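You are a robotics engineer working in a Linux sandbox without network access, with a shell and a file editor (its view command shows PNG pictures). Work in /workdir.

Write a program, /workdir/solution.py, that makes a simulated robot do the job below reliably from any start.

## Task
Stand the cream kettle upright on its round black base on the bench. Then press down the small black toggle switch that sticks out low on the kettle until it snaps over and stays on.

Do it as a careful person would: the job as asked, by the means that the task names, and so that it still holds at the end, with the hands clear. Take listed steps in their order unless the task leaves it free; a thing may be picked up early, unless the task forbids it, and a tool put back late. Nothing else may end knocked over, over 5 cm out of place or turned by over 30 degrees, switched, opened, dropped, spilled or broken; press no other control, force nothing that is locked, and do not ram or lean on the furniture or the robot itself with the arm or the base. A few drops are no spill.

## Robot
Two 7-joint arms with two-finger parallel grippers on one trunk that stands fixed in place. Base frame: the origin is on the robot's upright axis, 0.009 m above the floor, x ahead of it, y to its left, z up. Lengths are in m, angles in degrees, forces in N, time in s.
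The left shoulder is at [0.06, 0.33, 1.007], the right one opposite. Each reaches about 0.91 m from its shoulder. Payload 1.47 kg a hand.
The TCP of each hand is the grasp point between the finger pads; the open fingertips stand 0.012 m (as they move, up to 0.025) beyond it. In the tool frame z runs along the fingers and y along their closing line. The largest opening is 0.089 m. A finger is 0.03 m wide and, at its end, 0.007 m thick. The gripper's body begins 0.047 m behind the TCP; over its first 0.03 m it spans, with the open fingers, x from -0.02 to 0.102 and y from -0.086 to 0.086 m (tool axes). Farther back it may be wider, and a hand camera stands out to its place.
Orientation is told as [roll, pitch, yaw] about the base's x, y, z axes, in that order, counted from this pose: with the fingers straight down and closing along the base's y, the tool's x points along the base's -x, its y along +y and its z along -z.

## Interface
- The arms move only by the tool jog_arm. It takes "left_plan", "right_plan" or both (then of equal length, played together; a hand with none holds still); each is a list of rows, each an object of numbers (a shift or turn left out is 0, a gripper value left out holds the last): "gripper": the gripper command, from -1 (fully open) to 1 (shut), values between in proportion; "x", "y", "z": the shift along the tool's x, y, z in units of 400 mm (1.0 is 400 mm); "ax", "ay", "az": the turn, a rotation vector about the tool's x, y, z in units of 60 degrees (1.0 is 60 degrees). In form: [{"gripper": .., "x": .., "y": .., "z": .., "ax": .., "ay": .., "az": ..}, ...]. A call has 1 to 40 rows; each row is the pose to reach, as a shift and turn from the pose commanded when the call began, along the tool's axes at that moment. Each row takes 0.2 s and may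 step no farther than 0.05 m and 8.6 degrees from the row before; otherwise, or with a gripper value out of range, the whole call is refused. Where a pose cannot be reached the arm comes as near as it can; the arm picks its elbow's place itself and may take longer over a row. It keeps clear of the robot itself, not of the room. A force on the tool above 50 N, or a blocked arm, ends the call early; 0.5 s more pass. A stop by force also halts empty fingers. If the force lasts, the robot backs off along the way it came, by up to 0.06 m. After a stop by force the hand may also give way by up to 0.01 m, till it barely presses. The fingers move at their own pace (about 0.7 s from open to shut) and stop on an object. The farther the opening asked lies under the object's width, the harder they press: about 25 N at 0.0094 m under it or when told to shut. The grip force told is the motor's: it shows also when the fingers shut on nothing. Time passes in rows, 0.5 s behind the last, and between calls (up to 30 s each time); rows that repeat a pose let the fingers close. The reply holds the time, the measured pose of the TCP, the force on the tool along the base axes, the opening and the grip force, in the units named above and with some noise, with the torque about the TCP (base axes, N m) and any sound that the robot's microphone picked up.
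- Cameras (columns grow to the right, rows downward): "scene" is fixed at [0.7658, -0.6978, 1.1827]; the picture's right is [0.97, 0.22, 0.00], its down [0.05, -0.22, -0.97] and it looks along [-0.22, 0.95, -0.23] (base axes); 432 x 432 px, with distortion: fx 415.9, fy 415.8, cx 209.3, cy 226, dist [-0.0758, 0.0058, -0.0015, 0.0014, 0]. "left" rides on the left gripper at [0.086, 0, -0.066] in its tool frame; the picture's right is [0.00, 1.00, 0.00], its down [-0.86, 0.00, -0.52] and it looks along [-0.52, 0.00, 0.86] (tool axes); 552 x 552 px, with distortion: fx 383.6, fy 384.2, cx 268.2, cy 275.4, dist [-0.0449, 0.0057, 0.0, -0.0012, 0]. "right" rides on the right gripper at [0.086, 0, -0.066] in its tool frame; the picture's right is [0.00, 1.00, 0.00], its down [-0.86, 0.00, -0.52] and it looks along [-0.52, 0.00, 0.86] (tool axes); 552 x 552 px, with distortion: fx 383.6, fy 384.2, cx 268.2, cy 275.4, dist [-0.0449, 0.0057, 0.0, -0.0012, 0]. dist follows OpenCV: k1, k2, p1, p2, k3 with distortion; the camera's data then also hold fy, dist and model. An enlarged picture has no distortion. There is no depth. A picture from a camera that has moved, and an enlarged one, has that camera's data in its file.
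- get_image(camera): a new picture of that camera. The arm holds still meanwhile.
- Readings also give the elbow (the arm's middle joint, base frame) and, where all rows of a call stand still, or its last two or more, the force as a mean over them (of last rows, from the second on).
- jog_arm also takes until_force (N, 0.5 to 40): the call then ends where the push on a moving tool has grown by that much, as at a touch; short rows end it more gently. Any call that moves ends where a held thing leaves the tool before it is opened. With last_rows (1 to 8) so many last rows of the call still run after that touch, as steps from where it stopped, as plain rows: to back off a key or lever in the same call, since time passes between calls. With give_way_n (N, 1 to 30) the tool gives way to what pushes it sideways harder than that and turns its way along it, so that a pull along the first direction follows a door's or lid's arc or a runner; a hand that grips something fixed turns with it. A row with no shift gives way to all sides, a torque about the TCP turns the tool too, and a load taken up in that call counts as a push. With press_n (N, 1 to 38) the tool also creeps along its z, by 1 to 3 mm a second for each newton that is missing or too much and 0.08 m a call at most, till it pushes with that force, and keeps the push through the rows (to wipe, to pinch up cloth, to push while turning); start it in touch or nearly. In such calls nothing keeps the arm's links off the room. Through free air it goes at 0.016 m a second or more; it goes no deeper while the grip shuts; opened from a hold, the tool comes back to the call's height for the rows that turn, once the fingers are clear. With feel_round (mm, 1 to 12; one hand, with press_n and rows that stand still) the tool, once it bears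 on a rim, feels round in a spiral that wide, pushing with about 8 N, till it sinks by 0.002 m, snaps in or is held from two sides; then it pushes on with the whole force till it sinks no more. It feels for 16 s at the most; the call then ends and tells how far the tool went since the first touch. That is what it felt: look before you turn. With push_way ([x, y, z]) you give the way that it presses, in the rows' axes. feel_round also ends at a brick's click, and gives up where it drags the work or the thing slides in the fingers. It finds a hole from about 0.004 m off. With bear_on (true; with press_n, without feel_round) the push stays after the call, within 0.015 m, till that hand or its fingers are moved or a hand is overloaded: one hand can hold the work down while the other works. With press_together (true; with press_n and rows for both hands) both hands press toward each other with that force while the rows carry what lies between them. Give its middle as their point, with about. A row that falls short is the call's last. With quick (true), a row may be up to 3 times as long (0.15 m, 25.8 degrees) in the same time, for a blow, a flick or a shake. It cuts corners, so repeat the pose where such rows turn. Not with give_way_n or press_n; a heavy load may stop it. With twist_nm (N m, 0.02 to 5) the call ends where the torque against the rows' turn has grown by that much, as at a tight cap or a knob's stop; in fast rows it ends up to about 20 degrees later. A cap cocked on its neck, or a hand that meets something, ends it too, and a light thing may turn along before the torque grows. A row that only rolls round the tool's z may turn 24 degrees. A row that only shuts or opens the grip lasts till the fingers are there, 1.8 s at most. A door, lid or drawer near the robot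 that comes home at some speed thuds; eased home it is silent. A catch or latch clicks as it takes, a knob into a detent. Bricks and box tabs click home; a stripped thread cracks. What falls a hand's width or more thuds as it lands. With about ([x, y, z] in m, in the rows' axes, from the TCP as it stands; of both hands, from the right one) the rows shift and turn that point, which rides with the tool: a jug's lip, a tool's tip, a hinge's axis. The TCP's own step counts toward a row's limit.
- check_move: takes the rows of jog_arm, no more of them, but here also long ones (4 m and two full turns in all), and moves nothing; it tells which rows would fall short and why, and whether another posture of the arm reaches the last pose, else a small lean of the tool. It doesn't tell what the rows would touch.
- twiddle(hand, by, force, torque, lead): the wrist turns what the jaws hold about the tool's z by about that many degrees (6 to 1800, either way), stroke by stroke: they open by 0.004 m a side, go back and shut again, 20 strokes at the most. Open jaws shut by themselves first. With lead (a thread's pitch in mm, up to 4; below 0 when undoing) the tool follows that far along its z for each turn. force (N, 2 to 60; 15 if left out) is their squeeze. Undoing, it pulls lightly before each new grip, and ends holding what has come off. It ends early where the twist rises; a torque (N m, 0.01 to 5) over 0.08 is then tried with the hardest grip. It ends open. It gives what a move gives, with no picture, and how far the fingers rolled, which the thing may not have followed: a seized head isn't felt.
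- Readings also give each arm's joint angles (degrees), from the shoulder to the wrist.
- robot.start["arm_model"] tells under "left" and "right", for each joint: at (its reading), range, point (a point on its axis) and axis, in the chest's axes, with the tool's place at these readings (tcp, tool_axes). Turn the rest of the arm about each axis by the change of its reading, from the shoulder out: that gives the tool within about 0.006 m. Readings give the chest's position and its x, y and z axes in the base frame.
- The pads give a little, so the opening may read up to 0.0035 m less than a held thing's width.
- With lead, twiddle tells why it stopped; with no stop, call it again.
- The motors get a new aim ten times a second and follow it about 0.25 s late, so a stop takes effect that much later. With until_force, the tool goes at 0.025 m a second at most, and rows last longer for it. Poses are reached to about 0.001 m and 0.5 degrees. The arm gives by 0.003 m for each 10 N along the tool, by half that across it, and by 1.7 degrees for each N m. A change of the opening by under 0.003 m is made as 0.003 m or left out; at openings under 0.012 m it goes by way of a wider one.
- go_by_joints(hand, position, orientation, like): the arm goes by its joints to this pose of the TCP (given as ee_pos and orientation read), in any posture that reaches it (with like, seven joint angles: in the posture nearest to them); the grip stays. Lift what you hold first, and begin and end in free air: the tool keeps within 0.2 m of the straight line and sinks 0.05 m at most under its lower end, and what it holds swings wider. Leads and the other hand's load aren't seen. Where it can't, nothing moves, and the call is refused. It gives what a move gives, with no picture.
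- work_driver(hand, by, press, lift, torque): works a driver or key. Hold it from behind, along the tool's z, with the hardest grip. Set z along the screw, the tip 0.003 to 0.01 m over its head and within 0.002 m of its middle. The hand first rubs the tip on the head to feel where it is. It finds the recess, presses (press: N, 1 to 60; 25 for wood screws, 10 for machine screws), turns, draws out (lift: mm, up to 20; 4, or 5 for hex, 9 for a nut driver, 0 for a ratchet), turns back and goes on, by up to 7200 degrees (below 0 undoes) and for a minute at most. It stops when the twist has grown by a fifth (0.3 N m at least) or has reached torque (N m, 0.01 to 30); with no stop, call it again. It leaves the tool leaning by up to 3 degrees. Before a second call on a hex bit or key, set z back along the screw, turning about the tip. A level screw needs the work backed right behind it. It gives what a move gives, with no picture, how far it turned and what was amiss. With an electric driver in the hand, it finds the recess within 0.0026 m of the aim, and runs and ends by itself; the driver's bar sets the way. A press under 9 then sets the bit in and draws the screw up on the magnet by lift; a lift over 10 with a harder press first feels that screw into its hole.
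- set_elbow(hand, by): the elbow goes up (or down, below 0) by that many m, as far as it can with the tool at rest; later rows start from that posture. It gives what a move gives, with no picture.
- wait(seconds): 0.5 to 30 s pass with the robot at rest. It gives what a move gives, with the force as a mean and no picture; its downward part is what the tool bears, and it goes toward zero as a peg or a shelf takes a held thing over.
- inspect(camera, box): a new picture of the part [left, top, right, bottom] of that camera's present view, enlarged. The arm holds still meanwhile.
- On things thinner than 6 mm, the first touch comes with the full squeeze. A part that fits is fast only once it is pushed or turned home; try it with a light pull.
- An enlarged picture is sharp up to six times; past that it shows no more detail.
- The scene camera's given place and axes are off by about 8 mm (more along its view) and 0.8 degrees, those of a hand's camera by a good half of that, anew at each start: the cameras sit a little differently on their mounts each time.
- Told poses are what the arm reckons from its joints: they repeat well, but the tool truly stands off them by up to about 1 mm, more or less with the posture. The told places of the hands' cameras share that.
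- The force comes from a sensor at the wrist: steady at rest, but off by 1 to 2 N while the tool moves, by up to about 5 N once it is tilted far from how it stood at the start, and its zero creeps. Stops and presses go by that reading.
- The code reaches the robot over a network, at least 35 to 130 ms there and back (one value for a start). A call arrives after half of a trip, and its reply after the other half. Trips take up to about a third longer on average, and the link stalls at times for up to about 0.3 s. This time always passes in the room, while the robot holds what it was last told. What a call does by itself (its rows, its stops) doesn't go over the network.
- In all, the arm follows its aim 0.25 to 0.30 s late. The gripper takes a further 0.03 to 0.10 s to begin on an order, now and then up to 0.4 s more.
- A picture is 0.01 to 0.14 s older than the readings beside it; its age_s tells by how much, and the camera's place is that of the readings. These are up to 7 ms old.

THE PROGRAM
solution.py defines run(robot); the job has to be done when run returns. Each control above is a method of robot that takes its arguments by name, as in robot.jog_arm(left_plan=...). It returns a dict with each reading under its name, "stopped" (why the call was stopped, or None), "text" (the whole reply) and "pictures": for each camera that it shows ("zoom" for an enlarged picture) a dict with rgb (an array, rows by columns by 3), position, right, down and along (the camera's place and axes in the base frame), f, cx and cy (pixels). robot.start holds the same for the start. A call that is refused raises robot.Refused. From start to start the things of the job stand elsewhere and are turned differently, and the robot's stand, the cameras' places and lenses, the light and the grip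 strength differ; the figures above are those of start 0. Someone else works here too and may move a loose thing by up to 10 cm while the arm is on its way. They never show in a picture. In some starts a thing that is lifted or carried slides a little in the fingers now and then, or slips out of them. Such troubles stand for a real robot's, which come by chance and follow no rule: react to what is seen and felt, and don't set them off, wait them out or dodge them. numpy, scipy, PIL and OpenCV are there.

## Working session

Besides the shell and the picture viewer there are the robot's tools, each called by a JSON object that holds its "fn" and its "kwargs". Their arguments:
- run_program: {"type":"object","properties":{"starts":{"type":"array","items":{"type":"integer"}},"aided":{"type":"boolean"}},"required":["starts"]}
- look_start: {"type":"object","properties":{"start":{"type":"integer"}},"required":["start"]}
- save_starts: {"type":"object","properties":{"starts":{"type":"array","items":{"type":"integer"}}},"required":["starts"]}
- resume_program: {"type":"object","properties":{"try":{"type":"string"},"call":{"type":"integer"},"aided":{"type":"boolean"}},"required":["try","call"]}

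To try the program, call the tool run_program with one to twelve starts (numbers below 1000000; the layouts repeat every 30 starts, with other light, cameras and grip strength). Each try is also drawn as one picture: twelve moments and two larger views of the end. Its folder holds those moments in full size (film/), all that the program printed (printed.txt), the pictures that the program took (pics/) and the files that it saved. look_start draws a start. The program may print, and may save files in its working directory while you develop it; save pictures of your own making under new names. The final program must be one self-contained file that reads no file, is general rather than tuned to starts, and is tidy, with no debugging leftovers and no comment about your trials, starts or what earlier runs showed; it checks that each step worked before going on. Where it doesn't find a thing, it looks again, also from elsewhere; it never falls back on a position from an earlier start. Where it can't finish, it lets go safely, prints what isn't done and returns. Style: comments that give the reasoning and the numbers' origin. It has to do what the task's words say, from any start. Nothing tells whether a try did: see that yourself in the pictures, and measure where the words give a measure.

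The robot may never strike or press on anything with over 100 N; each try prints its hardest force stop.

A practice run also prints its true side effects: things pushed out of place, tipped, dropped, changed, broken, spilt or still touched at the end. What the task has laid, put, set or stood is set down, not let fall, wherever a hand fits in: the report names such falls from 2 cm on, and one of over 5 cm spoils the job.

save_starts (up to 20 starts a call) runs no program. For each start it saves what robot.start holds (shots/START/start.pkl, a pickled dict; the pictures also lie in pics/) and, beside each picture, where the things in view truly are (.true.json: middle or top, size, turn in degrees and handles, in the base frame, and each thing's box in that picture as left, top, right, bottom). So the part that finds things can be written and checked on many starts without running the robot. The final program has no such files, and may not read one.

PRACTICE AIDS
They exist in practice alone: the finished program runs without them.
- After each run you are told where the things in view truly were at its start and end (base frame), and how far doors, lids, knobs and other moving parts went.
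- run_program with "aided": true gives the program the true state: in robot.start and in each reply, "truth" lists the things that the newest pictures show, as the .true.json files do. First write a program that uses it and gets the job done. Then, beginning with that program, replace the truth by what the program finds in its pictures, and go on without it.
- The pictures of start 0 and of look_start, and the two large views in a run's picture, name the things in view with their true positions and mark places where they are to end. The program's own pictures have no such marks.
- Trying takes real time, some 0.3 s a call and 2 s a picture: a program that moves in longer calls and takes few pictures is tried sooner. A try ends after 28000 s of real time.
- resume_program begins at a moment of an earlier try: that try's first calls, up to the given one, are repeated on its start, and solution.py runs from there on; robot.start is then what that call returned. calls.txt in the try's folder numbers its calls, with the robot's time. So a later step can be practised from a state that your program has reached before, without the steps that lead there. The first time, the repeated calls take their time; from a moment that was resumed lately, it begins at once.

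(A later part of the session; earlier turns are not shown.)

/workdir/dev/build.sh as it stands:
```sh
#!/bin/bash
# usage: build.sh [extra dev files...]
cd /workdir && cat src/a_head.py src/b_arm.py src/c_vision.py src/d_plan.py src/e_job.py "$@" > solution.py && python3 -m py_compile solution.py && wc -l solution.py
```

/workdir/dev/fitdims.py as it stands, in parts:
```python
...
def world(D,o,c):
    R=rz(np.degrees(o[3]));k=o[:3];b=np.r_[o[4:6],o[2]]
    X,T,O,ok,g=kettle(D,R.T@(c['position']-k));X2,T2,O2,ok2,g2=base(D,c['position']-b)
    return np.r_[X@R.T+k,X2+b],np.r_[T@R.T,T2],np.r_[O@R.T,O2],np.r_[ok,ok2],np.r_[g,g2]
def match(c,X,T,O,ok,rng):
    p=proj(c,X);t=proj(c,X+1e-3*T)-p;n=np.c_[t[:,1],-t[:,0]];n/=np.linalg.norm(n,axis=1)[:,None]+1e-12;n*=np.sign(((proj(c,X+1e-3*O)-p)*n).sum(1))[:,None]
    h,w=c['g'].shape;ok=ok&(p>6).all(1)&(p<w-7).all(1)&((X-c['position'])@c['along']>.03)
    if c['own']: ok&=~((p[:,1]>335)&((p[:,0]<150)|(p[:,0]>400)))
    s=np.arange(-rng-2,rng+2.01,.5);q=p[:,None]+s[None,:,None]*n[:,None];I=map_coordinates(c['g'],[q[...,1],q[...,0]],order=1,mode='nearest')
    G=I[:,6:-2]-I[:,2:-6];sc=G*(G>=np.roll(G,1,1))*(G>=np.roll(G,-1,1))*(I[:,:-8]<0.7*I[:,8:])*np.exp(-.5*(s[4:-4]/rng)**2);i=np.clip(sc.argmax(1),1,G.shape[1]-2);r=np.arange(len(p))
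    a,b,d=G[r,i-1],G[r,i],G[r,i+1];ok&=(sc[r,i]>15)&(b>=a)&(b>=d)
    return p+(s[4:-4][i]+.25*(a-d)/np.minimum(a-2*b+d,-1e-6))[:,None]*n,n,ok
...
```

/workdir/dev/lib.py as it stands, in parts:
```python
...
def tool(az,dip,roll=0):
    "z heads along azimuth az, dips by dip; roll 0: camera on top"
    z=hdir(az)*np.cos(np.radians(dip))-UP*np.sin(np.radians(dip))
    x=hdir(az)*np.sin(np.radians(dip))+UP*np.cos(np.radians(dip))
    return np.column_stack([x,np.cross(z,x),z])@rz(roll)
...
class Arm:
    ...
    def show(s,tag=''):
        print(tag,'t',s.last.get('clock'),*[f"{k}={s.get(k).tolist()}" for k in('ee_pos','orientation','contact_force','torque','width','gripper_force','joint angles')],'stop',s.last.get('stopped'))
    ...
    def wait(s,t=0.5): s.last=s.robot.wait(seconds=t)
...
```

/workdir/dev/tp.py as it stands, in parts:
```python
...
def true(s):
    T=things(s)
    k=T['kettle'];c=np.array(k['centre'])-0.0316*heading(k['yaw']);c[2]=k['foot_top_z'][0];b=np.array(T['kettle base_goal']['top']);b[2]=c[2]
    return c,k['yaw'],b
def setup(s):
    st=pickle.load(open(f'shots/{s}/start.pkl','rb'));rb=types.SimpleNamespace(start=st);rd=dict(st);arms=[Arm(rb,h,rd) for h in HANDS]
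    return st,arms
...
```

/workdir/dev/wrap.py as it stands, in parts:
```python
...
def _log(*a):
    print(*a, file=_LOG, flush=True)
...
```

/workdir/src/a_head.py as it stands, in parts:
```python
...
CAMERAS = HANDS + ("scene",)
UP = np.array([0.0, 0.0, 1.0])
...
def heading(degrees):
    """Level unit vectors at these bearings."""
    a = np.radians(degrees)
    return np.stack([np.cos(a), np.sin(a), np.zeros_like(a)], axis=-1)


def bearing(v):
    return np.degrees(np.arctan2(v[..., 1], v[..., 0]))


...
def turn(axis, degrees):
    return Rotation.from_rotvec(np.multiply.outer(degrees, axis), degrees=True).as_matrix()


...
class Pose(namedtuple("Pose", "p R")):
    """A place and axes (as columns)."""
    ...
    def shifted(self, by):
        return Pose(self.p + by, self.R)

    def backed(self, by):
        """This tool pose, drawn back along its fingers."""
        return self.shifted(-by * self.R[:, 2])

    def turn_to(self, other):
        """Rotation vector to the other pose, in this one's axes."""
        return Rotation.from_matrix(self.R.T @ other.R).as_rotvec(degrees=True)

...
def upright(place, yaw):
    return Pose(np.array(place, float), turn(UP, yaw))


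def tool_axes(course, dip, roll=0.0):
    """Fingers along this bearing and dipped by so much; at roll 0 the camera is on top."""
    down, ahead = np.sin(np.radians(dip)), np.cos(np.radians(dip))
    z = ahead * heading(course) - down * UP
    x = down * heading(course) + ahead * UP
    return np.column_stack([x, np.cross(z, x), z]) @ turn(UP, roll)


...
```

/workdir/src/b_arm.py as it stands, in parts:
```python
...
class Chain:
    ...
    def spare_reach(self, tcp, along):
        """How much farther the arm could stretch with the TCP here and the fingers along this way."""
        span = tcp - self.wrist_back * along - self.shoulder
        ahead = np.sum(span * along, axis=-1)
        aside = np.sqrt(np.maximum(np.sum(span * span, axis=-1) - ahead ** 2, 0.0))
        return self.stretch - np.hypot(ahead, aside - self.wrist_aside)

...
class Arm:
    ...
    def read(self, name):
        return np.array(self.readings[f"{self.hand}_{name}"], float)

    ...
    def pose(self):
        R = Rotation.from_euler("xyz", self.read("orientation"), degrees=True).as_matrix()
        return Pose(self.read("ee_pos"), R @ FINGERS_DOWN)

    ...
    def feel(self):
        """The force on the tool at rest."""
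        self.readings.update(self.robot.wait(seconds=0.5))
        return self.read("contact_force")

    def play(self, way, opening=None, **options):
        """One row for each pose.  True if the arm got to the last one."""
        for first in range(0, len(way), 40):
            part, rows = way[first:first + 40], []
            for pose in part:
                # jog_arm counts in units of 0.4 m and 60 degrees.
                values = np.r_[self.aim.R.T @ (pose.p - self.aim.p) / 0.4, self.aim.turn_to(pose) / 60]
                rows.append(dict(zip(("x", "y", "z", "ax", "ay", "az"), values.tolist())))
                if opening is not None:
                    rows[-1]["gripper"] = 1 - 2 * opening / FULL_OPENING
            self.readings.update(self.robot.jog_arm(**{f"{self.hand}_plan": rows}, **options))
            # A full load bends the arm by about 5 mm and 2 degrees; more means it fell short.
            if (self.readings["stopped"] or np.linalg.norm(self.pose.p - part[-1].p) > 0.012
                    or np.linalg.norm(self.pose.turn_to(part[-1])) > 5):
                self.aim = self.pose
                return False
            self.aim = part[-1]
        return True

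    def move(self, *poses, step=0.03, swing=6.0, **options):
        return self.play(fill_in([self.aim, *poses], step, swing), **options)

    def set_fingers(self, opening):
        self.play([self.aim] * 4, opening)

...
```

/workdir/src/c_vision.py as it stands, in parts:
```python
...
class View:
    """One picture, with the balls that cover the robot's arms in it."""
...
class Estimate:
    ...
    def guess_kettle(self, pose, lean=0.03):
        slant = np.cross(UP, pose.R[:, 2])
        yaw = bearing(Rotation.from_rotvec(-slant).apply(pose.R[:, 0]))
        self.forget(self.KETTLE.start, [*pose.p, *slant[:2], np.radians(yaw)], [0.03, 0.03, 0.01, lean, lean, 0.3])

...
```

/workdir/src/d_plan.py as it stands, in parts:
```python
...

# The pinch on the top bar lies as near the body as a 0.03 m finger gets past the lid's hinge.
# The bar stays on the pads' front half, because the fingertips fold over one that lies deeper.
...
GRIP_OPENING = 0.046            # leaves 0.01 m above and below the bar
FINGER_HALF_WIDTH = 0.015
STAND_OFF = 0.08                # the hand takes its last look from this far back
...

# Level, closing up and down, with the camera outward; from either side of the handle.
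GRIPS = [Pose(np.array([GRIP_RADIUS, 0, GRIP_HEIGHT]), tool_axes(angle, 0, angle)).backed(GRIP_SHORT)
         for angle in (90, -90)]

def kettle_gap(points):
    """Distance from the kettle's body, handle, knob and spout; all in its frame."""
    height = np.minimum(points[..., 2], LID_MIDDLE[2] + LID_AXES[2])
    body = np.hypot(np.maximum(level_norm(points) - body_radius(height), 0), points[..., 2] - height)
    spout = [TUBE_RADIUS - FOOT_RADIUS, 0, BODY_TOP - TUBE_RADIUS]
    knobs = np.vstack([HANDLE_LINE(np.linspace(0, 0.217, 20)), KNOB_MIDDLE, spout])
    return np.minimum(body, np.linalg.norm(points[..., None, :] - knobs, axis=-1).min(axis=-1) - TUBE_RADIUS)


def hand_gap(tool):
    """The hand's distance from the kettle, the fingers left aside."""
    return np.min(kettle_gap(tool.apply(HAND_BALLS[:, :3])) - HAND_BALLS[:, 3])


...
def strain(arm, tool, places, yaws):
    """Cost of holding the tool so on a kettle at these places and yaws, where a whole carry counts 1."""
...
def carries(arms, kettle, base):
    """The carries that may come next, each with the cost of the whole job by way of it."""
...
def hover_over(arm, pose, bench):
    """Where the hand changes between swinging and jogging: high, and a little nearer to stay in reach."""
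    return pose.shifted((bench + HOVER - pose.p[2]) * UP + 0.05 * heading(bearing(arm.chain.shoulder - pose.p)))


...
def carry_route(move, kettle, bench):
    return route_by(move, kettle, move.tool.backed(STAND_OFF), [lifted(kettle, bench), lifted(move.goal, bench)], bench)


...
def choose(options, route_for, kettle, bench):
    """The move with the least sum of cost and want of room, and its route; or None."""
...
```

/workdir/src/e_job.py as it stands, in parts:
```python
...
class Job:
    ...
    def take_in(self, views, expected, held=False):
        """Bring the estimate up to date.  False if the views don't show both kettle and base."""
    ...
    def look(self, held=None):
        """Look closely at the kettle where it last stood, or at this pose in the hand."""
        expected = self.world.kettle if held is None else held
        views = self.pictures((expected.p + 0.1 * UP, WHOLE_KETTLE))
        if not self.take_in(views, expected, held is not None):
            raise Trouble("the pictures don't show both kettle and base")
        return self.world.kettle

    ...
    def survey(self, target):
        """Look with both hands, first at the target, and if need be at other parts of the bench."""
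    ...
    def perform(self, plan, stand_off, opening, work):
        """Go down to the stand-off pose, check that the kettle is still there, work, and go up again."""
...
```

```bash
cd /workdir && cat > dev/e6.py <<'EOF'

def cocked(side, theta, dip=10.0, r=0.1228, z=0.125, short=0.003):
    R = turn([1, 0, 0], -side * dip) @ tool_axes(side * 90, 0, side * theta)
    return Pose(np.array([r, 0, z]), R).backed(short)

def experiment(self):
    self.take_in([View(self.robot.start["pictures"][camera], camera, self.arms) for camera in CAMERAS], None)
    self.survey((self.world.kettle.p + self.world.base) / 2 + 0.05 * UP); self.look()
    GRIPS[:] = [cocked(1, 26), cocked(-1, 26)]
    kettle, base, bench = self.world.kettle, self.world.base, self.world.bench
    plan = choose(carries(self.arms, kettle, base), carry_route, kettle, bench)
    def work(move):
        arm, grip, goal = move
        side = 1 if grip.R[1, 2] > 0 else -1
        for theta in (26, 18, 33):
            _log("TRIAL", theta)
            g = cocked(side, theta); k = self.world.kettle
            phi = np.radians(theta + 5); w = (0.0224 + 0.03 * np.sin(phi)) / np.cos(phi) + 0.016
            arm.move((k @ g).backed(0.06)); arm.set_fingers(w)
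            if not arm.move(k @ g, until_force=6): break
            arm.set_fingers(0)
            arm.move((k @ g).shifted(0.03 * UP), step=0.005)
            self.look(k.shifted(0.03 * UP))
            for d in (-0.1, 0.0):
                arm.move((k @ g).shifted(0.03 * UP + d * heading(bearing(k.p))), step=0.012)
            self.robot.wait(seconds=15)
            self.look(k.shifted(0.03 * UP))
            arm.move(arm.aim.shifted(-0.05 * UP), step=0.002, until_force=7); arm.feel()
            arm.move(arm.aim.shifted(-0.002 * UP), step=0.002)
            arm.set_fingers(w)
            arm.aim = arm.pose
            arm.move(arm.aim.backed(0.06))
            self.world.guess_kettle(k); self.look()
    self.perform(plan, plan[0].tool.backed(STAND_OFF), 0.06, work)
Job.do = experiment
EOF
python3 - <<'EOF'
import re
p='/workdir/src/b_arm.py'; s=open(p).read()
old=s[s.index("            # A full load bends"):s.index("    def move(self, *poses")]
new='''            self.aim = self.pose if self.readings["stopped"] else part[-1]
            # A full load bends the arm by about 5 mm and 2 degrees; more means it fell short.
            if (self.readings["stopped"] or np.linalg.norm(self.pose.p - self.aim.p) > 0.012
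                    or np.linalg.norm(self.pose.turn_to(self.aim)) > 5):
                return False
        return True

'''
open(p,'w').write(s.replace(old,new))
EOF
dev/build.sh dev/wrap.py dev/e6.py && python3 -c "
import numpy as np, solution as s
for side in (1,-1):
    g=s.cocked(side,26); print(g.p.round(4)); print(g.R.round(2), s.hand_gap(g))
"; rm -f log.txt
```

```text
1277 solution.py
[ 0.1 -0.   0.1]
[[ 0.4  0.9  0. ]
 [ 0.2 -0.1  1. ]
 [ 0.9 -0.4 -0.2]] 0.025493458873360117
[0.1 0.  0.1]
[[ 0.4 -0.9  0. ]
 [-0.2 -0.1 -1. ]
 [ 0.9  0.4 -0.2]] 0.025493458873360117
```

{"fn": "run_program", "kwargs": {"starts": [0], "aided": true}}

```text
start 0: the program ran to its end; ended at 162 s after 111 calls; force stops 0; side effects: none; picture: runs/009_start0/film.png
truly, at the start (base frame, m): kettle middle [0.76, 0.142, 0.939], turned -40.0 degrees; kettle base top [0.677, -0.137, 0.858], turned 1.0 degrees; kettle switch middle [0.716, 0.053, 0.863], turned to -0.0 degrees (shut 0.0, open 14.0); kettle lid middle [0.739, 0.161, 1.04], turned to -0.0 degrees (shut 0.0, open 82.0)
truly, at the end (base frame, m): kettle middle [0.755, 0.149, 0.939], turned -39.0 degrees; kettle base top [0.677, -0.137, 0.858], turned 1.0 degrees; kettle switch middle [0.713, 0.058, 0.863], turned to 0.0 degrees (shut 0.0, open 14.0); kettle lid middle [0.733, 0.166, 1.04], turned to -0.0 degrees (shut 0.0, open 82.0); kettle base middle [0.677, -0.137, 0.853], turned -179.0 degrees
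truly, parts that move: kettle switch turns from 0 (shut) to 14 (open) degrees: -0 at the start, -0 to -0 on the way, 0 at the end; kettle lid turns from 0 (shut) to 82 (open) degrees: -0 at the start, -0 to -0 on the way, -0 at the end
Done: the kettle stands on its base and its switch is on.
```

```bash
cd /workdir && cat > dev/show.py <<'EOF'
"""compact view of a run's log: show.py run_dir [first_call last_call]"""
import re, sys
lines = open(sys.argv[1] + "/log.txt").read().split("\n")
a, b = (int(sys.argv[2]), int(sys.argv[3])) if len(sys.argv) > 3 else (0, 10**9)
n = 0; out = []
for l in lines:
    m = re.match(r"\s*(?:LOOK )?#(\d+)", l)
    if m: n = int(m.group(1))
    if not a <= n <= b: continue
    m = re.match(r"\s*#(\d+) t(\S+) (\w+) (\w+) (\d+) (\{.*?\}) p(\[.*?\]) o(\[.*?\]) F(\[.*?\]) T(\[.*?\]) w(\S+) g(\S+) q(\[.*?\]) (.*)", l)
    if m:
        g = m.groups()
        out.append(f"#{g[0]} t{g[1]} {g[2][:3]} {g[3][0]}{g[4]} z{g[6].split(',')[2][:-1]} F{g[8].replace(' ','')} w{float(g[10])*1000:.1f} g{g[11]} {g[13].strip()[:70]}")
    elif l.startswith("      off"): out[-1:] = [(out[-1] if out else "") + " " + re.sub(r"\s+", " ", l.strip()).split("]")[0] + "]" + (" SHORT" if "SHORT" in l else "")]
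    elif l.startswith("LOOK"): out.append(re.sub(r"\s+", " ", re.sub(r"K\[.*?\] | n\[.*", "", l)))
    elif l.startswith("     ERR"): out[-1] += " |" + re.sub(r"\s+", " ", l.split("|")[1]).replace(" lid -0.0", "").replace(" lid 0.0", "")
    else: out.append(l)
print("\n".join(out))
EOF
python3 dev/show.py runs/009_start0 25 200
```

```text
LOOK #26 5v 0.1s ok yaw -40.3 tilt 0.1 rel[ 59.4 298.6 0.2] sw 0.2 seated False sup [0.86, 0.97, 0.8, 0.94] | true rel[ 59. 299.4 -0.4] tilt 0 sw -0.0
TRIAL 26
#27 t30.1 jog r1 z 0.9806 F[0.0,0.3,-0.3] w60.0 g0.1  off [-0.1 -0.4 0.6]
#28 t31.5 jog r4 z 0.9805 F[0.2,0.3,-0.4] w60.0 g0.0  off [-0.3 -0.2 0.5]
#29 t34.5 jog r2 z 0.9703 F[0.1,0.2,-0.4] w60.0 g0.0  off [ 0.3 -0.2 0.7]
#30 t36.2 jog r4 z 0.9706 F[2.1,-0.5,2.2] w40.9 g23.6  off [ 0.5 -0.7 1. ]
#31 t38.2 jog r6 z 0.9959 F[-0.1,0.2,-14.1] w41.2 g24.1  off [ 0.3 -0.8 -3.7]
LOOK #36 5v 0.1s ok yaw -40.6 tilt 1.3 rel[ 57.7 300.3 27.4] sw 0.2 seated False sup [0.86, 0.91, 0.81, 0.95] | true rel[ 58.1 300.6 27.3] tilt 1 sw 0.0
#37 t42.0 jog r9 z 1.0 F[0.0,0.0,-14.1] w41.5 g25.1  off [ 0.3 -0.5 0.4]
#38 t45.3 jog r9 z 0.9996 F[0.0,0.1,-13.9] w41.5 g25.0  off [ 0.3 -0.2 -0. ]
#39 t60.9 wai r0 z 0.9997 F[0.2,0.3,-14.0] w41.5 g24.9 
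LOOK #44 5v 0.1s ok yaw -40.3 tilt 1.1 rel[ 57.2 300.4 31.2] sw 0.2 seated False sup [0.86, 0.91, 0.8, 0.95] | true rel[ 57.4 301.7 31.2] tilt 1 sw 0.0
#45 t66.1 jog r25 z 0.9697 F[0.7,-0.5,-8.5] w41.5 g25.0 stopped in row 20 (right hand): the force on the tool changed by as mu off [ 0.3 0.3 20.1] SHORT
#46 t67.1 wai r0 z 0.9698 F[1.3,-0.5,-9.1] w41.5 g24.7 
#47 t67.9 jog r1 z 0.9697 F[1.7,-0.7,-6.6] w41.5 g24.7  off [-0.4 -0.3 2. ]
#48 t70.8 jog r4 z 0.9662 F[0.1,0.1,-0.1] w60.0 g0.1  off [ 0.7 -1.3 -1.5]
#49 t71.9 jog r2 z 0.9745 F[0.6,0.3,-0.1] w60.0 g0.2  off [-1.8 1. -1.9]
LOOK #54 5v 0.1s ok yaw -39.3 tilt 0.1 rel[ 57.1 299.1 0.2] sw 0.2 seated False sup [0.85, 0.96, 0.82, 0.97] | true rel[ 56.6 300. -0.4] tilt 0 sw 0.0
TRIAL 18
#55 t73.5 jog r2 z 0.9792 F[0.1,0.3,-0.3] w60.0 g0.0  off [-1. 0.9 -0.9]
#56 t75.1 jog r4 z 0.9791 F[0.1,0.2,-0.2] w53.1 g0.0  off [-1. 1. -1.]
#57 t78.2 jog r2 z 0.968 F[0.2,0.3,-0.2] w53.1 g0.1  off [-0.3 0.9 -1.8]
#58 t80.0 jog r4 z 0.9677 F[2.3,-0.8,-0.2] w35.1 g23.9  off [-0.2 0.1 -2.1]
#59 t82.6 jog r6 z 0.998 F[0.1,0.2,-14.0] w38.9 g25.1  off [-0.4 0.6 -1.8]
LOOK #64 5v 0.1s ok yaw -39.7 tilt 3.1 rel[ 61.1 294.9 22.2] sw 0.2 seated False sup [0.9, 0.92, 0.76, 0.95] | true rel[ 61.2 296.1 22. ] tilt 3 sw 0.0
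#65 t86.4 jog r9 z 0.9982 F[0.1,-0.1,-14.2] w39.1 g24.5  off [-0.7 -0.1 -1.6]
#66 t88.8 jog r9 z 0.9969 F[0.2,0.1,-14.1] w39.7 g24.8  off [ 0.3 -0.1 -2.9]
#67 t104.3 wai r0 z 0.9968 F[0.1,0.2,-14.1] w39.7 g24.4 
LOOK #72 5v 0.1s ok yaw -39.8 tilt 3.9 rel[ 63.2 294.3 19.2] sw 0.2 seated False sup [0.87, 0.93, 0.79, 0.94] | true rel[ 63.4 295.3 18.7] tilt 4 sw 0.0
#73 t109.0 jog r25 z 0.9709 F[0.5,0.1,-8.7] w36.8 g22.6 stopped in row 18 (right hand): the force on the tool changed by as mu off [-0.8 1.9 21.1] SHORT
#74 t110.0 wai r0 z 0.9709 F[-0.1,1.0,-9.1] w36.8 g22.6 
#75 t111.0 jog r1 z 0.9711 F[1.3,0.2,-5.5] w36.8 g22.1  off [ 0.7 -0.8 2.2]
#76 t113.8 jog r4 z 0.968 F[0.2,0.2,-0.1] w53.1 g0.0  off [ 0.9 -2.2 -0.9]
#77 t115.0 jog r2 z 0.9766 F[0.6,0.2,-0.1] w53.1 g0.0  off [-1. 1.1 -2. ]
LOOK #82 5v 0.1s ok yaw -39.7 tilt 0.0 rel[ 57.3 301. 0.2] sw 0.2 seated False sup [0.84, 0.97, 0.82, 0.97] | true rel[ 56.8 302.2 -0.4] tilt 0 sw 0.0
TRIAL 33
#83 t116.8 jog r3 z 0.9784 F[0.2,0.3,-0.1] w53.1 g0.2  off [-0.4 1. -2. ]
#84 t118.4 jog r4 z 0.9784 F[0.3,0.4,-0.1] w67.9 g0.1  off [-0.4 1. -2. ]
#85 t121.3 jog r2 z 0.9683 F[0.3,-0.3,-0.3] w67.9 g0.1  off [-1.3 1. -1.7]
#86 t122.9 jog r4 z 0.9681 F[1.3,-2.1,-0.5] w48.1 g23.8  off [-0.3 -0.1 -1.9]
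#87 t124.9 jog r6 z 0.9928 F[-0.1,0.1,-14.0] w48.1 g23.5  off [-0.3 0. -7.2]
LOOK #92 5v 0.1s ok yaw -39.8 tilt 1.8 rel[ 54. 306.2 29.1] sw 0.2 seated False sup [0.87, 0.9, 0.82, 0.93] | true rel[ 54.4 306.3 28.7] tilt 2 sw 0.0
#93 t128.8 jog r9 z 0.9984 F[0.3,0.3,-13.9] w48.1 g23.6  off [-0.7 0.8 -1.6]
#94 t131.9 jog r9 z 0.9984 F[-0.1,0.1,-13.9] w48.1 g23.4  off [-1.4 0.9 -1.6]
#95 t147.5 wai r0 z 0.9981 F[0.1,0.2,-14.0] w48.1 g23.3 
LOOK #100 5v 0.1s ok yaw -39.9 tilt 2.0 rel[ 53.1 306. 34.4] sw 0.2 seated False sup [0.87, 0.9, 0.81, 0.93] | true rel[ 53.2 307.5 33.8] tilt 2 sw 0.0
#101 t152.9 jog r25 z 0.9661 F[1.3,-0.4,-8.2] w47.6 g23.1 stopped in row 21 (right hand): the force on the tool changed by as mu off [-1.1 0.8 16.1] SHORT
#102 t153.9 wai r0 z 0.9663 F[1.3,-0.9,-8.5] w47.6 g23.6 
#103 t154.7 jog r1 z 0.9662 F[1.5,-0.9,-7.6] w47.6 g23.3  off [-0.7 0.5 2.1]
#104 t157.6 jog r4 z 0.9618 F[0.2,0.2,-0.2] w68.4 g0.1  off [-0.4 -0.6 -2.3]
#105 t158.7 jog r2 z 0.9707 F[0.5,0.4,-0.3] w68.4 g0.1  off [ 0.2 1. -1.4]
LOOK #110 5v 0.1s ok yaw -38.6 tilt 0.1 rel[ 53.5 304.5 0.3] sw 0.2 seated False sup [0.86, 0.96, 0.81, 0.96] | true rel[ 53.4 305.7 -0.4] tilt 0 sw 0.0
#111 t161.5 jog r8 z 1.1928 F[0.2,0.4,-0.9] w68.4 g0.1  off [ 1.2 0.3 -1.4]
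```

```bash
cd /workdir && cat dev/tp.py dev/tp2.py && python3 - <<'EOF'
p='/workdir/src/d_plan.py'; s=open(p).read()
old=s[s.index("# The pinch on the top bar"):s.index("FINGER_HALF_WIDTH = 0.015")]
new='''# The grip on the handle's upright, low enough for the open inner finger to pass under the top bar.
# The upright stays on the pads' front half, because the fingertips fold over one that lies deeper.
GRIP_POINT, GRIP_SHORT = np.array([0.1228, 0.0, 0.125]), 0.003
# Rolled by this much, the fingers' edges bear 0.05 m apart, and the kettle's 1.5 N m about the
# handle just balances the squeeze.  The dip keeps the wrist well above the bench.
GRIP_ROLL, GRIP_DIP = 27.0, 10.0
GRIP_WIDTH = 0.042              # the opening at which both edges touch the handle
GRIP_OPENING = GRIP_WIDTH + 0.018
'''
s=s.replace(old,new)
old=s[s.index("# Level, closing up and down"):s.index("def kettle_gap")]
new='''# From either side of the handle, with the camera on top and leaning outward.
GRIPS = [Pose(GRIP_POINT, tool_axes(90 * side, GRIP_DIP, GRIP_ROLL * side)).backed(GRIP_SHORT) for side in (1, -1)]


'''
s=s.replace(old,new)
open(p,'w').write(s)
EOF
dev/build.sh && OMP_NUM_THREADS=1 timeout 550 python3 dev/tp.py 2>&1 | cut -c1-250
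```

```text
import sys,glob,json,pickle,time,types
import numpy as np
src=''.join(open(f'/workdir/src/{n}.py').read() for n in('a_head','b_arm','c_vision','d_plan'));exec(src)
np.set_printoptions(precision=2,suppress=True,linewidth=200)
def things(s):
    T={}
    for f in glob.glob(f'shots/{s}/pics/*.true.json'):
        for t in json.load(open(f))['things']: T[t['name']+('_goal' if 'top' in t else '')]=t
    return T
def true(s):
    T=things(s)
    k=T['kettle'];c=np.array(k['centre'])-0.0316*heading(k['yaw']);c[2]=k['foot_top_z'][0];b=np.array(T['kettle base_goal']['top']);b[2]=c[2]
    return c,k['yaw'],b
def setup(s):
    st=pickle.load(open(f'shots/{s}/start.pkl','rb'));rb=types.SimpleNamespace(start=st);rd=dict(st);arms=[Arm(rb,h,rd) for h in HANDS]
    return st,arms
def clearance(T,sweep):
    m,r=sweep;out=[]
    for n,t in T.items():
        if n.startswith('kettle') or 'size' not in t or 'centre' not in t or len(t['size'])<3: continue
        P=upright(t['centre'],t.get('yaw',0)).inverse().apply(m)
        d=np.linalg.norm(np.maximum(np.abs(P)-np.array(t['size'])/2,0),axis=-1)-r
        out.append((round(float(d.min()),3),n))
    return sorted(out)[:1]
def plan_all(arms,k,b,verbose=True):
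    for stage in range(6):
        t=time.time();kind='carry'
        c=choose(carries(arms,k,b),carry_route,k,b[2])
        if not c: c=choose(slides(arms,k,b),slide_route,k,b[2]);kind='slide'
        if not c: verbose and print('   NOTHING');return None
        m,r=c
        o=[a for a in arms if a is not m.arm][0];L=lookouts(o,m.goal.p,b[2],r.sweep)
        verbose and print('   %s %s room %.2f course %d goal'%(kind,m.arm.hand,r.room,round(float(bearing(m.tool.R[:,2])))),m.goal.p[:2],round(m.goal.yaw),np.degrees(r.posture).round(),'look',L[0].p if L else None,'%.1fs'%(time.time()-t))
        k=m.goal
        if level_norm(k.p-b)<0.01:
            c=choose(presses(arms,k),press_route,k,b[2])
            if not c: verbose and print('   NO PRESS');return None
            m,r=c;z=m.tool.R[:,2]
            verbose and print('   press',m.arm.hand,'room %.2f'%r.room,'aside %d dip %d'%(round(wrap(bearing(z)-SWITCH_BEARING-180)),round(-np.degrees(np.arcsin(z[2])))),np.degrees(r.posture).round());return stage+1
if __name__=='__main__':
  for s in (map(int,sys.argv[1:]) if len(sys.argv)>1 else range(30)):
    st,arms=setup(s);c,yaw,b=true(s);k=upright(c,yaw);print(s,c,round(yaw),b[:2]);plan_all(arms,k,b)
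import sys
args=sys.argv[1:];sys.argv=['x'];__name__='m'
exec(open('dev/tp.py').read())
exec(open('dev/e5.py').read().split('def experiment')[0])
GRIPS[:]=[cocked(1,dip=float(args[0])),cocked(-1,dip=float(args[0]))]
for s in range(30):
    st,arms=setup(s);c,yaw,b=true(s);k=upright(c,yaw);print(s,c,round(yaw),b[:2]);plan_all(arms,k,b)
1188 solution.py
0 [0.74 0.16 0.84] -40 [ 0.68 -0.14]
   carry right room 1.00 course 90 goal [ 0.68 -0.14] -60 [ 39.  21. -21.  85. 102.  32. -75.] look [0.48 0.29 1.21] 0.3s
   press right room 1.00 aside -15 dip 45 [ 16. -25. -19. 119.  30.  56. -59.]
1 [0.77 0.08 0.85] -171 [ 0.75 -0.17]
   carry left room 0.68 course 90 goal [ 0.75 -0.17] -170 [  64.   23.  -86.  103.   99.  105. -134.] look [ 0.5  -0.38  1.2 ] 1.0s
   press left room 1.00 aside 0 dip 45 [ 53.   2. -25.  95.  25.  42. -34.]
2 [0.7  0.21 0.85] -114 [ 0.71 -0.12]
   carry right room 0.99 course 90 goal [ 0.71 -0.12] -110 [-67. -55.  91.  85. -21.  53. 107.] look [0.45 0.4  1.23] 1.3s
   press right room 1.00 aside 0 dip 45 [ 46. -34. -16. 127. -32.  46.  33.]
3 [0.77 0.3  0.85] -127 [ 0.64 -0.04]
   carry left room 0.80 course 90 goal [ 0.64 -0.04] -150 [ 74. -48. -54. 137.  35.  -2. -99.] look [ 0.49 -0.27  1.2 ] 1.1s
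   press left room 1.00 aside 0 dip 45 [ 80. -42. -30. 127. -43.  51.  34.]
4 [0.88 0.2  0.85] -101 [ 0.91 -0.2 ]
   carry left room 0.86 course 90 goal [0.89 0.08] -110 [ 75.  45. -94.  97. -60. -35.  74.] look [ 0.49 -0.37  1.23] 0.2s
   carry right room 0.89 course 90 goal [ 0.91 -0.2 ] -110 [ 86.  51. -82.  83. -21.  27. 101.] look [0.5  0.33 1.24] 0.2s
   press right room 1.00 aside 0 dip 45 [ 28.   1. -21.  98.   3.  36.  -4.]
5 [0.7  0.15 0.85] -156 [ 0.78 -0.13]
   carry left room 0.38 course 90 goal [ 0.78 -0.13] -170 [ 86. -74. -62. 137. -13.  23. -73.] look [ 0.51 -0.36  1.2 ] 1.3s
   press left room 1.00 aside 0 dip 45 [ 52.   4. -29.  94.  29.  45. -41.]
6 [0.8  0.04 0.85] -173 [ 0.85 -0.23]
   carry right room 1.00 course -90 goal [ 0.85 -0.23] 170 [  35.   42.  -60.   70.  112.  116. -126.] look [0.49 0.3  1.23] 0.2s
   press right room 1.00 aside 60 dip 45 [ 64.  15. -48.  84. -14.  46.  37.]
7 [ 0.67 -0.01  0.84] -165 [ 0.73 -0.29]
   carry right room 1.00 course -90 goal [ 0.73 -0.29] 160 [ 112.  -53.  -84.   98.   27.   73. -114.] look [0.48 0.24 1.22] 0.8s
   press right room 1.00 aside 45 dip 45 [ 60.   3. -29.  90. -41.  70.  74.]
8 [ 0.7  -0.06  0.85] 88 [ 0.78 -0.35]
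   carry right room 0.50 course -90 goal [ 0.78 -0.35] 140 [  45.   28.   19.   79.   85.  -65. -104.] look [0.47 0.34 1.23] 1.2s
   press right room 1.00 aside 60 dip 45 [ 61.  28. -58.  70. -12.  65.  56.]
9 [0.72 0.15 0.85] -69 [ 0.77 -0.3 ]
   carry right room 0.91 course 90 goal [ 0.77 -0.3 ] -100 [-87. -49.  76. 108. -57. -41. 126.] look [0.41 0.33 1.23] 1.0s
   press right room 1.00 aside 0 dip 45 [ 49. -37. -44. 121. -17.  43. -11.]
10 [ 0.68 -0.08  0.85] -10 [ 0.7  -0.34]
   carry right room 1.00 course 90 goal [ 0.7  -0.34] -80 [ -4.  38.  -8.  58.  85.  90. -69.] look [0.47 0.13 1.22] 0.2s
   press right room 1.00 aside -15 dip 45 [ 44. -45. -46. 122. -13.  51. -25.]
11 [0.91 0.2  0.85] -85 [ 0.72 -0.28]
   slide left room 0.93 course 67 goal [0.88 0.09] -85 [ 22.  26. -34.  74.  59.  36.  36.] look [ 0.51 -0.18  1.22] 0.6s
   carry right room 0.75 course 90 goal [ 0.72 -0.28] -100 [ 71.  36. -69.  92. -32.  -9.  91.] look [0.36 0.19 1.23] 1.4s
   press right room 1.00 aside 0 dip 45 [ -5. -35.  -4. 128.  24.  48. -38.]
12 [0.66 0.27 0.85] 87 [ 0.73 -0.05]
   carry left room 0.21 course -90 goal [ 0.73 -0.05] 120 [ 14. -32. -30. 150. -34. -21.  41.] look [ 0.47 -0.39  1.21] 0.9s
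   press left room 1.00 aside 75 dip 45 [ 32.  13. -22.  81.  36.  51. -47.]
13 [0.68 0.18 0.84] -58 [ 0.79 -0.29]
   carry right room 0.79 course 90 goal [ 0.79 -0.29] -70 [-27.  54. 103. 104.  53. -52. -74.] look [0.47 0.36 1.23] 0.8s
   press right room 1.00 aside -15 dip 45 [ 72. -29. -73. 101.   2.  52. -44.]
14 [0.76 0.08 0.85] 126 [ 0.7  -0.24]
   carry right room 0.74 course -90 goal [ 0.7  -0.24] 150 [ -15.   43.   93.  103.   54.  -50. -116.] look [0.46 0.35 1.23] 0.7s
   press left room 1.00 aside 30 dip 45 [ 53.  15. -31.  80.  41.  54. -50.]
15 [ 0.8  -0.05  0.85] -81 [ 0.58 -0.2 ]
   carry right room 0.85 course 90 goal [ 0.58 -0.2 ] -140 [  76.   48. -105.  109.  -56.  -47.  124.] look [0.46 0.13 1.21] 2.3s
   press left room 1.00 aside 0 dip 45 [ 44. -13.  16. 109. -31.  52.  53.]
16 [0.81 0.11 0.84] 50 [ 0.67 -0.2 ]
   carry left room 1.00 course -90 goal [ 0.67 -0.2 ] 40 [ 22.  18. -31.  90. 100.  49. -75.] look [ 0.52 -0.3   1.17] 0.7s
   press right room 1.00 aside -90 dip 45 [ 135.  -47. -106.   51.   -7.   83.  -60.]
17 [0.75 0.14 0.85] -13 [ 0.68 -0.17]
   slide left room 1.00 course -36 goal [0.66 0.07] -13 [ 15.  16. -28.  82.  67.  63.   9.] look [ 0.49 -0.22  1.2 ] 0.6s
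   carry right room 1.00 course 90 goal [ 0.68 -0.17] -60 [ 22.  29. -24.  73.  94.  77. -71.] look [0.49 0.18 1.21] 0.2s
   press right room 1.00 aside -15 dip 45 [ 10. -23. -19. 115.  32.  61. -63.]
18 [0.62 0.29 0.84] -74 [ 0.85 -0.09]
   carry right room 0.92 course 90 goal [ 0.85 -0.09] -80 [-54. -42.  79. 114. -42.  -4. 109.] look [0.49 0.36 1.22] 0.2s
   press right room 1.00 aside 0 dip 45 [  9.   1.  -5.  96.  33.  49. -50.]
19 [0.69 0.23 0.85] 37 [ 0.79 -0.12]
   slide left room 1.00 course -48 goal [0.68 0.18] 37 [ 90. -41. -55. 103. 118. -48. -57.] look [ 0.48 -0.17  1.21] 4.9s
   carry left room 0.30 course -90 goal [0.71 0.1 ] 120 [-24.  40.  -1.  56. -98. -76. 113.] look [ 0.5  -0.22  1.21] 4.9s
   carry right room 0.62 course -90 goal [ 0.79 -0.12] 160 [   2.   34.   79.   98.   59.  -56. -109.] look [0.45 0.42 1.23] 1.1s
   press left room 1.00 aside 30 dip 45 [ 41.  15. -29.  80.  40.  54. -49.]
20 [0.88 0.08 0.85] -164 [ 0.69 -0.17]
   carry left room 0.79 course 90 goal [ 0.69 -0.17] 180 [  43.   33.  -66.   86.  109.   96. -127.] look [ 0.5  -0.36  1.2 ] 0.9s
   press left room 1.00 aside 0 dip 45 [ 75.  -5. -47. 100.  27.  47. -46.]
21 [0.69 0.08 0.85] -75 [ 0.62 -0.23]
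   carry left room 1.00 course 90 goal [ 0.62 -0.23] -120 [ 65.  11. -17.  96. -84.  61.  77.] look [ 0.37 -0.54  1.21] 2.1s
   press right room 0.86 aside 0 dip 45 [  56.  -28.  -12.  110.  142.  -66. -130.]
22 [0.62 0.17 0.84] -35 [ 0.61 -0.14]
   carry right room 1.00 course 90 goal [ 0.61 -0.14] -60 [ 49.   2. -24. 107. 103.  31. -83.] look [0.36 0.26 1.21] 0.3s
   press right room 1.00 aside -15 dip 45 [ 36. -45. -30. 129.   6.  54. -40.]
23 [ 0.77 -0.    0.86] 173 [ 0.67 -0.23]
   carry right room 1.00 course -90 goal [ 0.67 -0.23] 150 [ 113.  -45.  -82.  105.   36.   44. -114.] look [0.42 0.17 1.22] 0.2s
   press left room 1.00 aside 15 dip 45 [ 34.  15. -14.  76.  43.  66. -64.]
24 [0.69 0.19 0.85] 109 [ 0.63 -0.15]
   carry left room 0.71 course -90 goal [ 0.63 -0.15] 110 [-43. -53.  42. 150. -19.  -5.  78.] look [ 0.49 -0.33  1.19] 0.7s
   press left room 1.00 aside 60 dip 45 [ 35.  15. -21.  76.  45.  67. -64.]
25 [0.59 0.21 0.85] 174 [ 0.84 -0.02]
   carry right room 0.66 course -90 goal [ 0.84 -0.02] 170 [ -44.  -35.   60.  123.  112.   78. -127.] look [0.49 0.38 1.23] 0.6s
   press left room 1.00 aside 30 dip 45 [ 50.  15. -47.  82.  43.  53. -48.]
26 [0.8  0.08 0.85] -119 [ 0.62 -0.21]
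   carry right room 0.84 course 90 goal [ 0.62 -0.21] -130 [-75. -48.  93.  92. -31.  45. 111.] look [0.37 0.39 1.23] 2.0s
   press right room 0.92 aside 0 dip 45 [ 86. -52. -21. 129. -61.  90.  75.]
27 [ 0.72 -0.44  0.84] 37 [ 0.38 -0.66]
   carry right room 1.00 course -90 goal [ 0.38 -0.66] -10 [-102.  -53.   89.   94.  -23.   37.   52.] look [0.42 0.14 1.23] 2.2s
   press right room 1.00 aside -90 dip 45 [-115.    4.   38.   87.   43.   94.  -95.]
28 [0.8  0.14 0.84] 170 [ 0.8  -0.23]
   carry right room 0.77 course -90 goal [ 0.8  -0.23] 170 [  71.   29.  -69.   92.  110.   80. -127.] look [0.43 0.29 1.22] 0.5s
   press right room 1.00 aside 45 dip 45 [ 42.  12. -13.  80. -37.  63.  65.]
29 [0.79 0.22 0.85] -137 [ 0.67 -0.15]
   carry left room 0.76 course 90 goal [ 0.67 -0.15] 180 [ 87. -53. -64. 133.  11.   3. -86.] look [ 0.46 -0.27  1.19] 1.8s
   press left room 1.00 aside 0 dip 45 [ 72. -12. -42. 107.  20.  45. -43.]
```

```bash
cd /workdir && cat dev/overview.py dev/mont.py; ls shots/19/pics; python3 dev/mont.py dev/m1.png 4 432 $(for s in 4 8 11 12 16 17 19 27; do ls shots/$s/pics/*scene.png; done)
```

```text
import json,glob,pickle,sys,numpy as np,cv2
S=[int(a) for a in sys.argv[1:]]
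for s in S:
    T={}
    for f in glob.glob(f'shots/{s}/pics/*.true.json'):
        for t in json.load(open(f))['things']: T[t['name']]=t
    d=pickle.load(open(f'shots/{s}/start.pkl','rb'))
    k=T.get('kettle');b=T.get('kettle base');sw=T.get('kettle switch');l=T.get('kettle lid')
    h=np.array(k['handles'][0]);c=np.array(k['centre'])
    swd=np.array(sw['handles'][0])-np.array(sw['pivot'])
    print(s,'K',k['centre'],k['size'],k['yaw'],k['foot_top_z'],'H',k['handles'][0],'B',{a:v for a,v in b.items() if a not in('name','box')},'swang %.0f'%((np.degrees(np.arctan2(swd[1],swd[0]))-k['yaw']+180)%360-180),sw['shut_open'],sw['now'],'lid',l and l['now'], [n for n in T if not n.startswith('kettle')])
    #print('    L',d['left_ee_pos'],d['left_orientation'],'R',d['right_ee_pos'],d['right_orientation'],'cam',d['pictures']['scene']['position'] if 'pictures' in d else d['scene']['position'])
import sys,cv2,numpy as np
out=sys.argv[1];cols=int(sys.argv[2]);size=int(sys.argv[3]);fs=sys.argv[4:]
ims=[]
for f in fs:
    im=cv2.imread(f);im=cv2.resize(im,(size,int(size*im.shape[0]/im.shape[1])),interpolation=cv2.INTER_AREA if size<im.shape[1] else cv2.INTER_CUBIC)
    c=np.zeros((size,size,3),np.uint8);c[:min(size,im.shape[0])]=im[:size]
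    cv2.putText(c,f[-28:],(3,12),0,0.4,(0,255,255),1);ims.append(c)
while len(ims)%cols: ims.append(np.zeros_like(ims[0]))
cv2.imwrite(out,np.vstack([np.hstack(ims[i:i+cols]) for i in range(0,len(ims),cols)]))
000_left.json
000_left.png
000_left.true.json
000_right.json
000_right.png
000_right.true.json
000_scene.json
000_scene.png
000_scene.true.json
```

View /workdir/dev/m1.png

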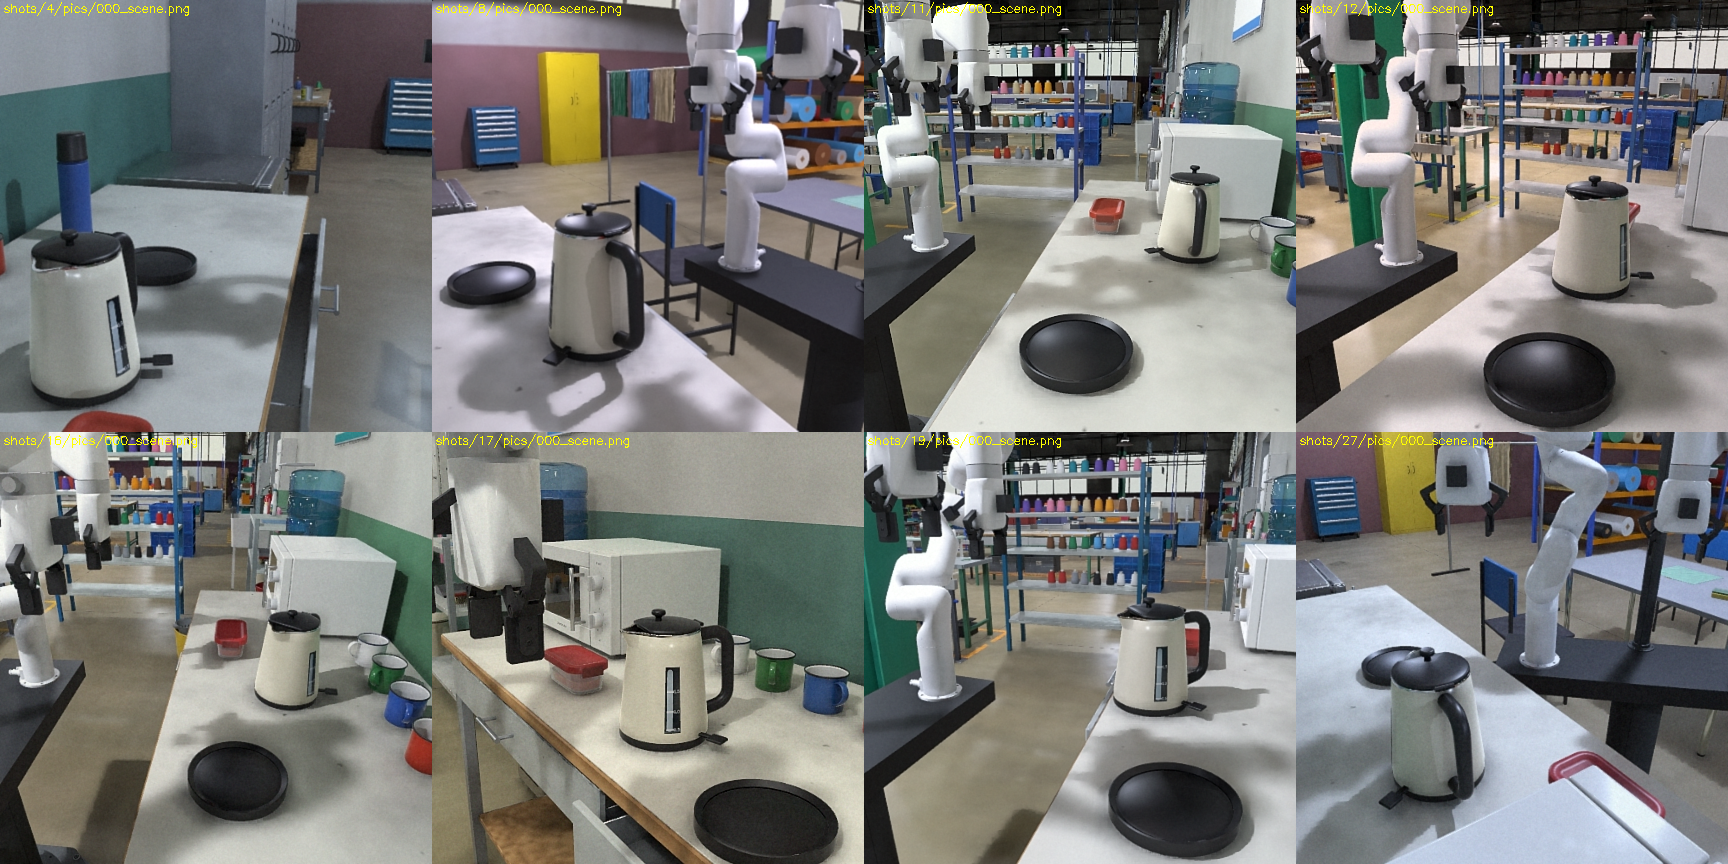

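```bash
cd /workdir && cat > dev/why.py <<'EOF'
import sys
args=sys.argv[1:];sys.argv=['x'];__name__='m'
exec(open('dev/tp.py').read())
s=int(args[0]);st,arms=setup(s);c,yaw,b=true(s);k=upright(c,yaw)
print('stretch',arms[0].chain.stretch,arms[0].chain.wrist_back,arms[0].chain.wrist_aside,np.degrees(arms[0].chain.low),np.degrees(arms[0].chain.high))
for a in arms:
    for g in GRIPS:
        t=k@g;print(a.hand,round(float(bearing(g.R[:,2]))),'spare %.3f'%a.chain.spare_reach(t.p,t.R[:,2]),'strain',strain(a,g,k.p,k.yaw), 'hover spare %.3f'%a.chain.spare_reach(hover_over(a,t.backed(STAND_OFF),b[2]).p,t.R[:,2]))
O=sorted(carries(arms,k,b),key=lambda o:o[0])[:40]
for cost,m in O[::3]:
    r=carry_route(m,k,b[2]) if np.isfinite(cost) else None
    print('%.2f'%cost,m.arm.hand,round(float(bearing(m.tool.R[:,2]))),m.goal.p[:2],round(m.goal.yaw),r and round(r.room,2))
EOF
for s in 11 19 17; do OMP_NUM_THREADS=1 python3 dev/why.py $s; done
```

```text
stretch 0.6487490813274319 0.2468019601768925 0.07607846856415837 [-175. -116. -175.   -3. -175.  -95. -175.] [175. 118. 175. 181. 175. 178. 175.]
left 90 spare 0.011 strain inf hover spare 0.095
left -90 spare -0.458 strain inf hover spare -0.513
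right 90 spare -0.043 strain inf hover spare 0.047
right -90 spare -0.514 strain inf hover spare -0.568
inf left 90 [ 0.72 -0.28] 0 None
inf left 90 [ 0.72 -0.28] 30 None
inf left 90 [ 0.72 -0.28] 60 None
inf left 90 [ 0.72 -0.28] 90 None
inf left 90 [ 0.72 -0.28] 120 None
inf left 90 [ 0.72 -0.28] 150 None
inf left 90 [ 0.72 -0.28] 180 None
inf left -90 [ 0.72 -0.28] 10 None
inf left -90 [ 0.72 -0.28] 40 None
inf left -90 [ 0.72 -0.28] 70 None
inf left -90 [ 0.72 -0.28] 100 None
inf left -90 [ 0.72 -0.28] 130 None
inf left -90 [ 0.72 -0.28] 160 None
inf left -90 [ 0.72 -0.28] -170 None
stretch 0.6488520126054469 0.24683278606669568 0.07598267669408472 [-175. -116. -175.   -3. -175.  -95. -175.] [175. 118. 175. 181. 175. 178. 175.]
left 90 spare -0.203 strain inf hover spare -0.252
left -90 spare 0.118 strain 0.05330423564527827 hover spare 0.142
right 90 spare -0.254 strain inf hover spare -0.254
right -90 spare -0.293 strain inf hover spare -0.303
2.20 left -90 [ 0.79 -0.12] 120 None
2.36 left -90 [0.72 0.12] 120 None
2.40 left -90 [0.71 0.15] 130 None
2.43 left -90 [0.69 0.21] 130 None
2.47 left -90 [0.69 0.23] 140 None
2.51 left -90 [0.72 0.12] 140 None
2.59 left -90 [0.7  0.18] 150 None
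inf left 90 [ 0.79 -0.12] 10 None
inf left 90 [ 0.79 -0.12] 40 None
inf left 90 [ 0.79 -0.12] 70 None
inf left 90 [ 0.79 -0.12] 100 None
inf left 90 [ 0.79 -0.12] 130 None
inf left 90 [ 0.79 -0.12] 160 None
inf left 90 [ 0.79 -0.12] -170 None
stretch 0.6487456851403559 0.24678439539182184 0.0760654502095195 [-175. -116. -175.   -3. -175.  -95. -175.] [175. 118. 175. 181. 175. 178. 175.]
left 90 spare -0.159 strain inf hover spare -0.175
left -90 spare -0.140 strain inf hover spare -0.152
right 90 spare -0.063 strain inf hover spare -0.014
right -90 spare -0.404 strain inf hover spare -0.447
inf left 90 [ 0.68 -0.17] 0 None
inf left 90 [ 0.68 -0.17] 30 None
inf left 90 [ 0.68 -0.17] 60 None
inf left 90 [ 0.68 -0.17] 90 None
inf left 90 [ 0.68 -0.17] 120 None
inf left 90 [ 0.68 -0.17] 150 None
inf left 90 [ 0.68 -0.17] 180 None
inf left -90 [ 0.68 -0.17] 10 None
inf left -90 [ 0.68 -0.17] 40 None
inf left -90 [ 0.68 -0.17] 70 None
inf left -90 [ 0.68 -0.17] 100 None
inf left -90 [ 0.68 -0.17] 130 None
inf left -90 [ 0.68 -0.17] 160 None
inf left -90 [ 0.68 -0.17] -170 None
```

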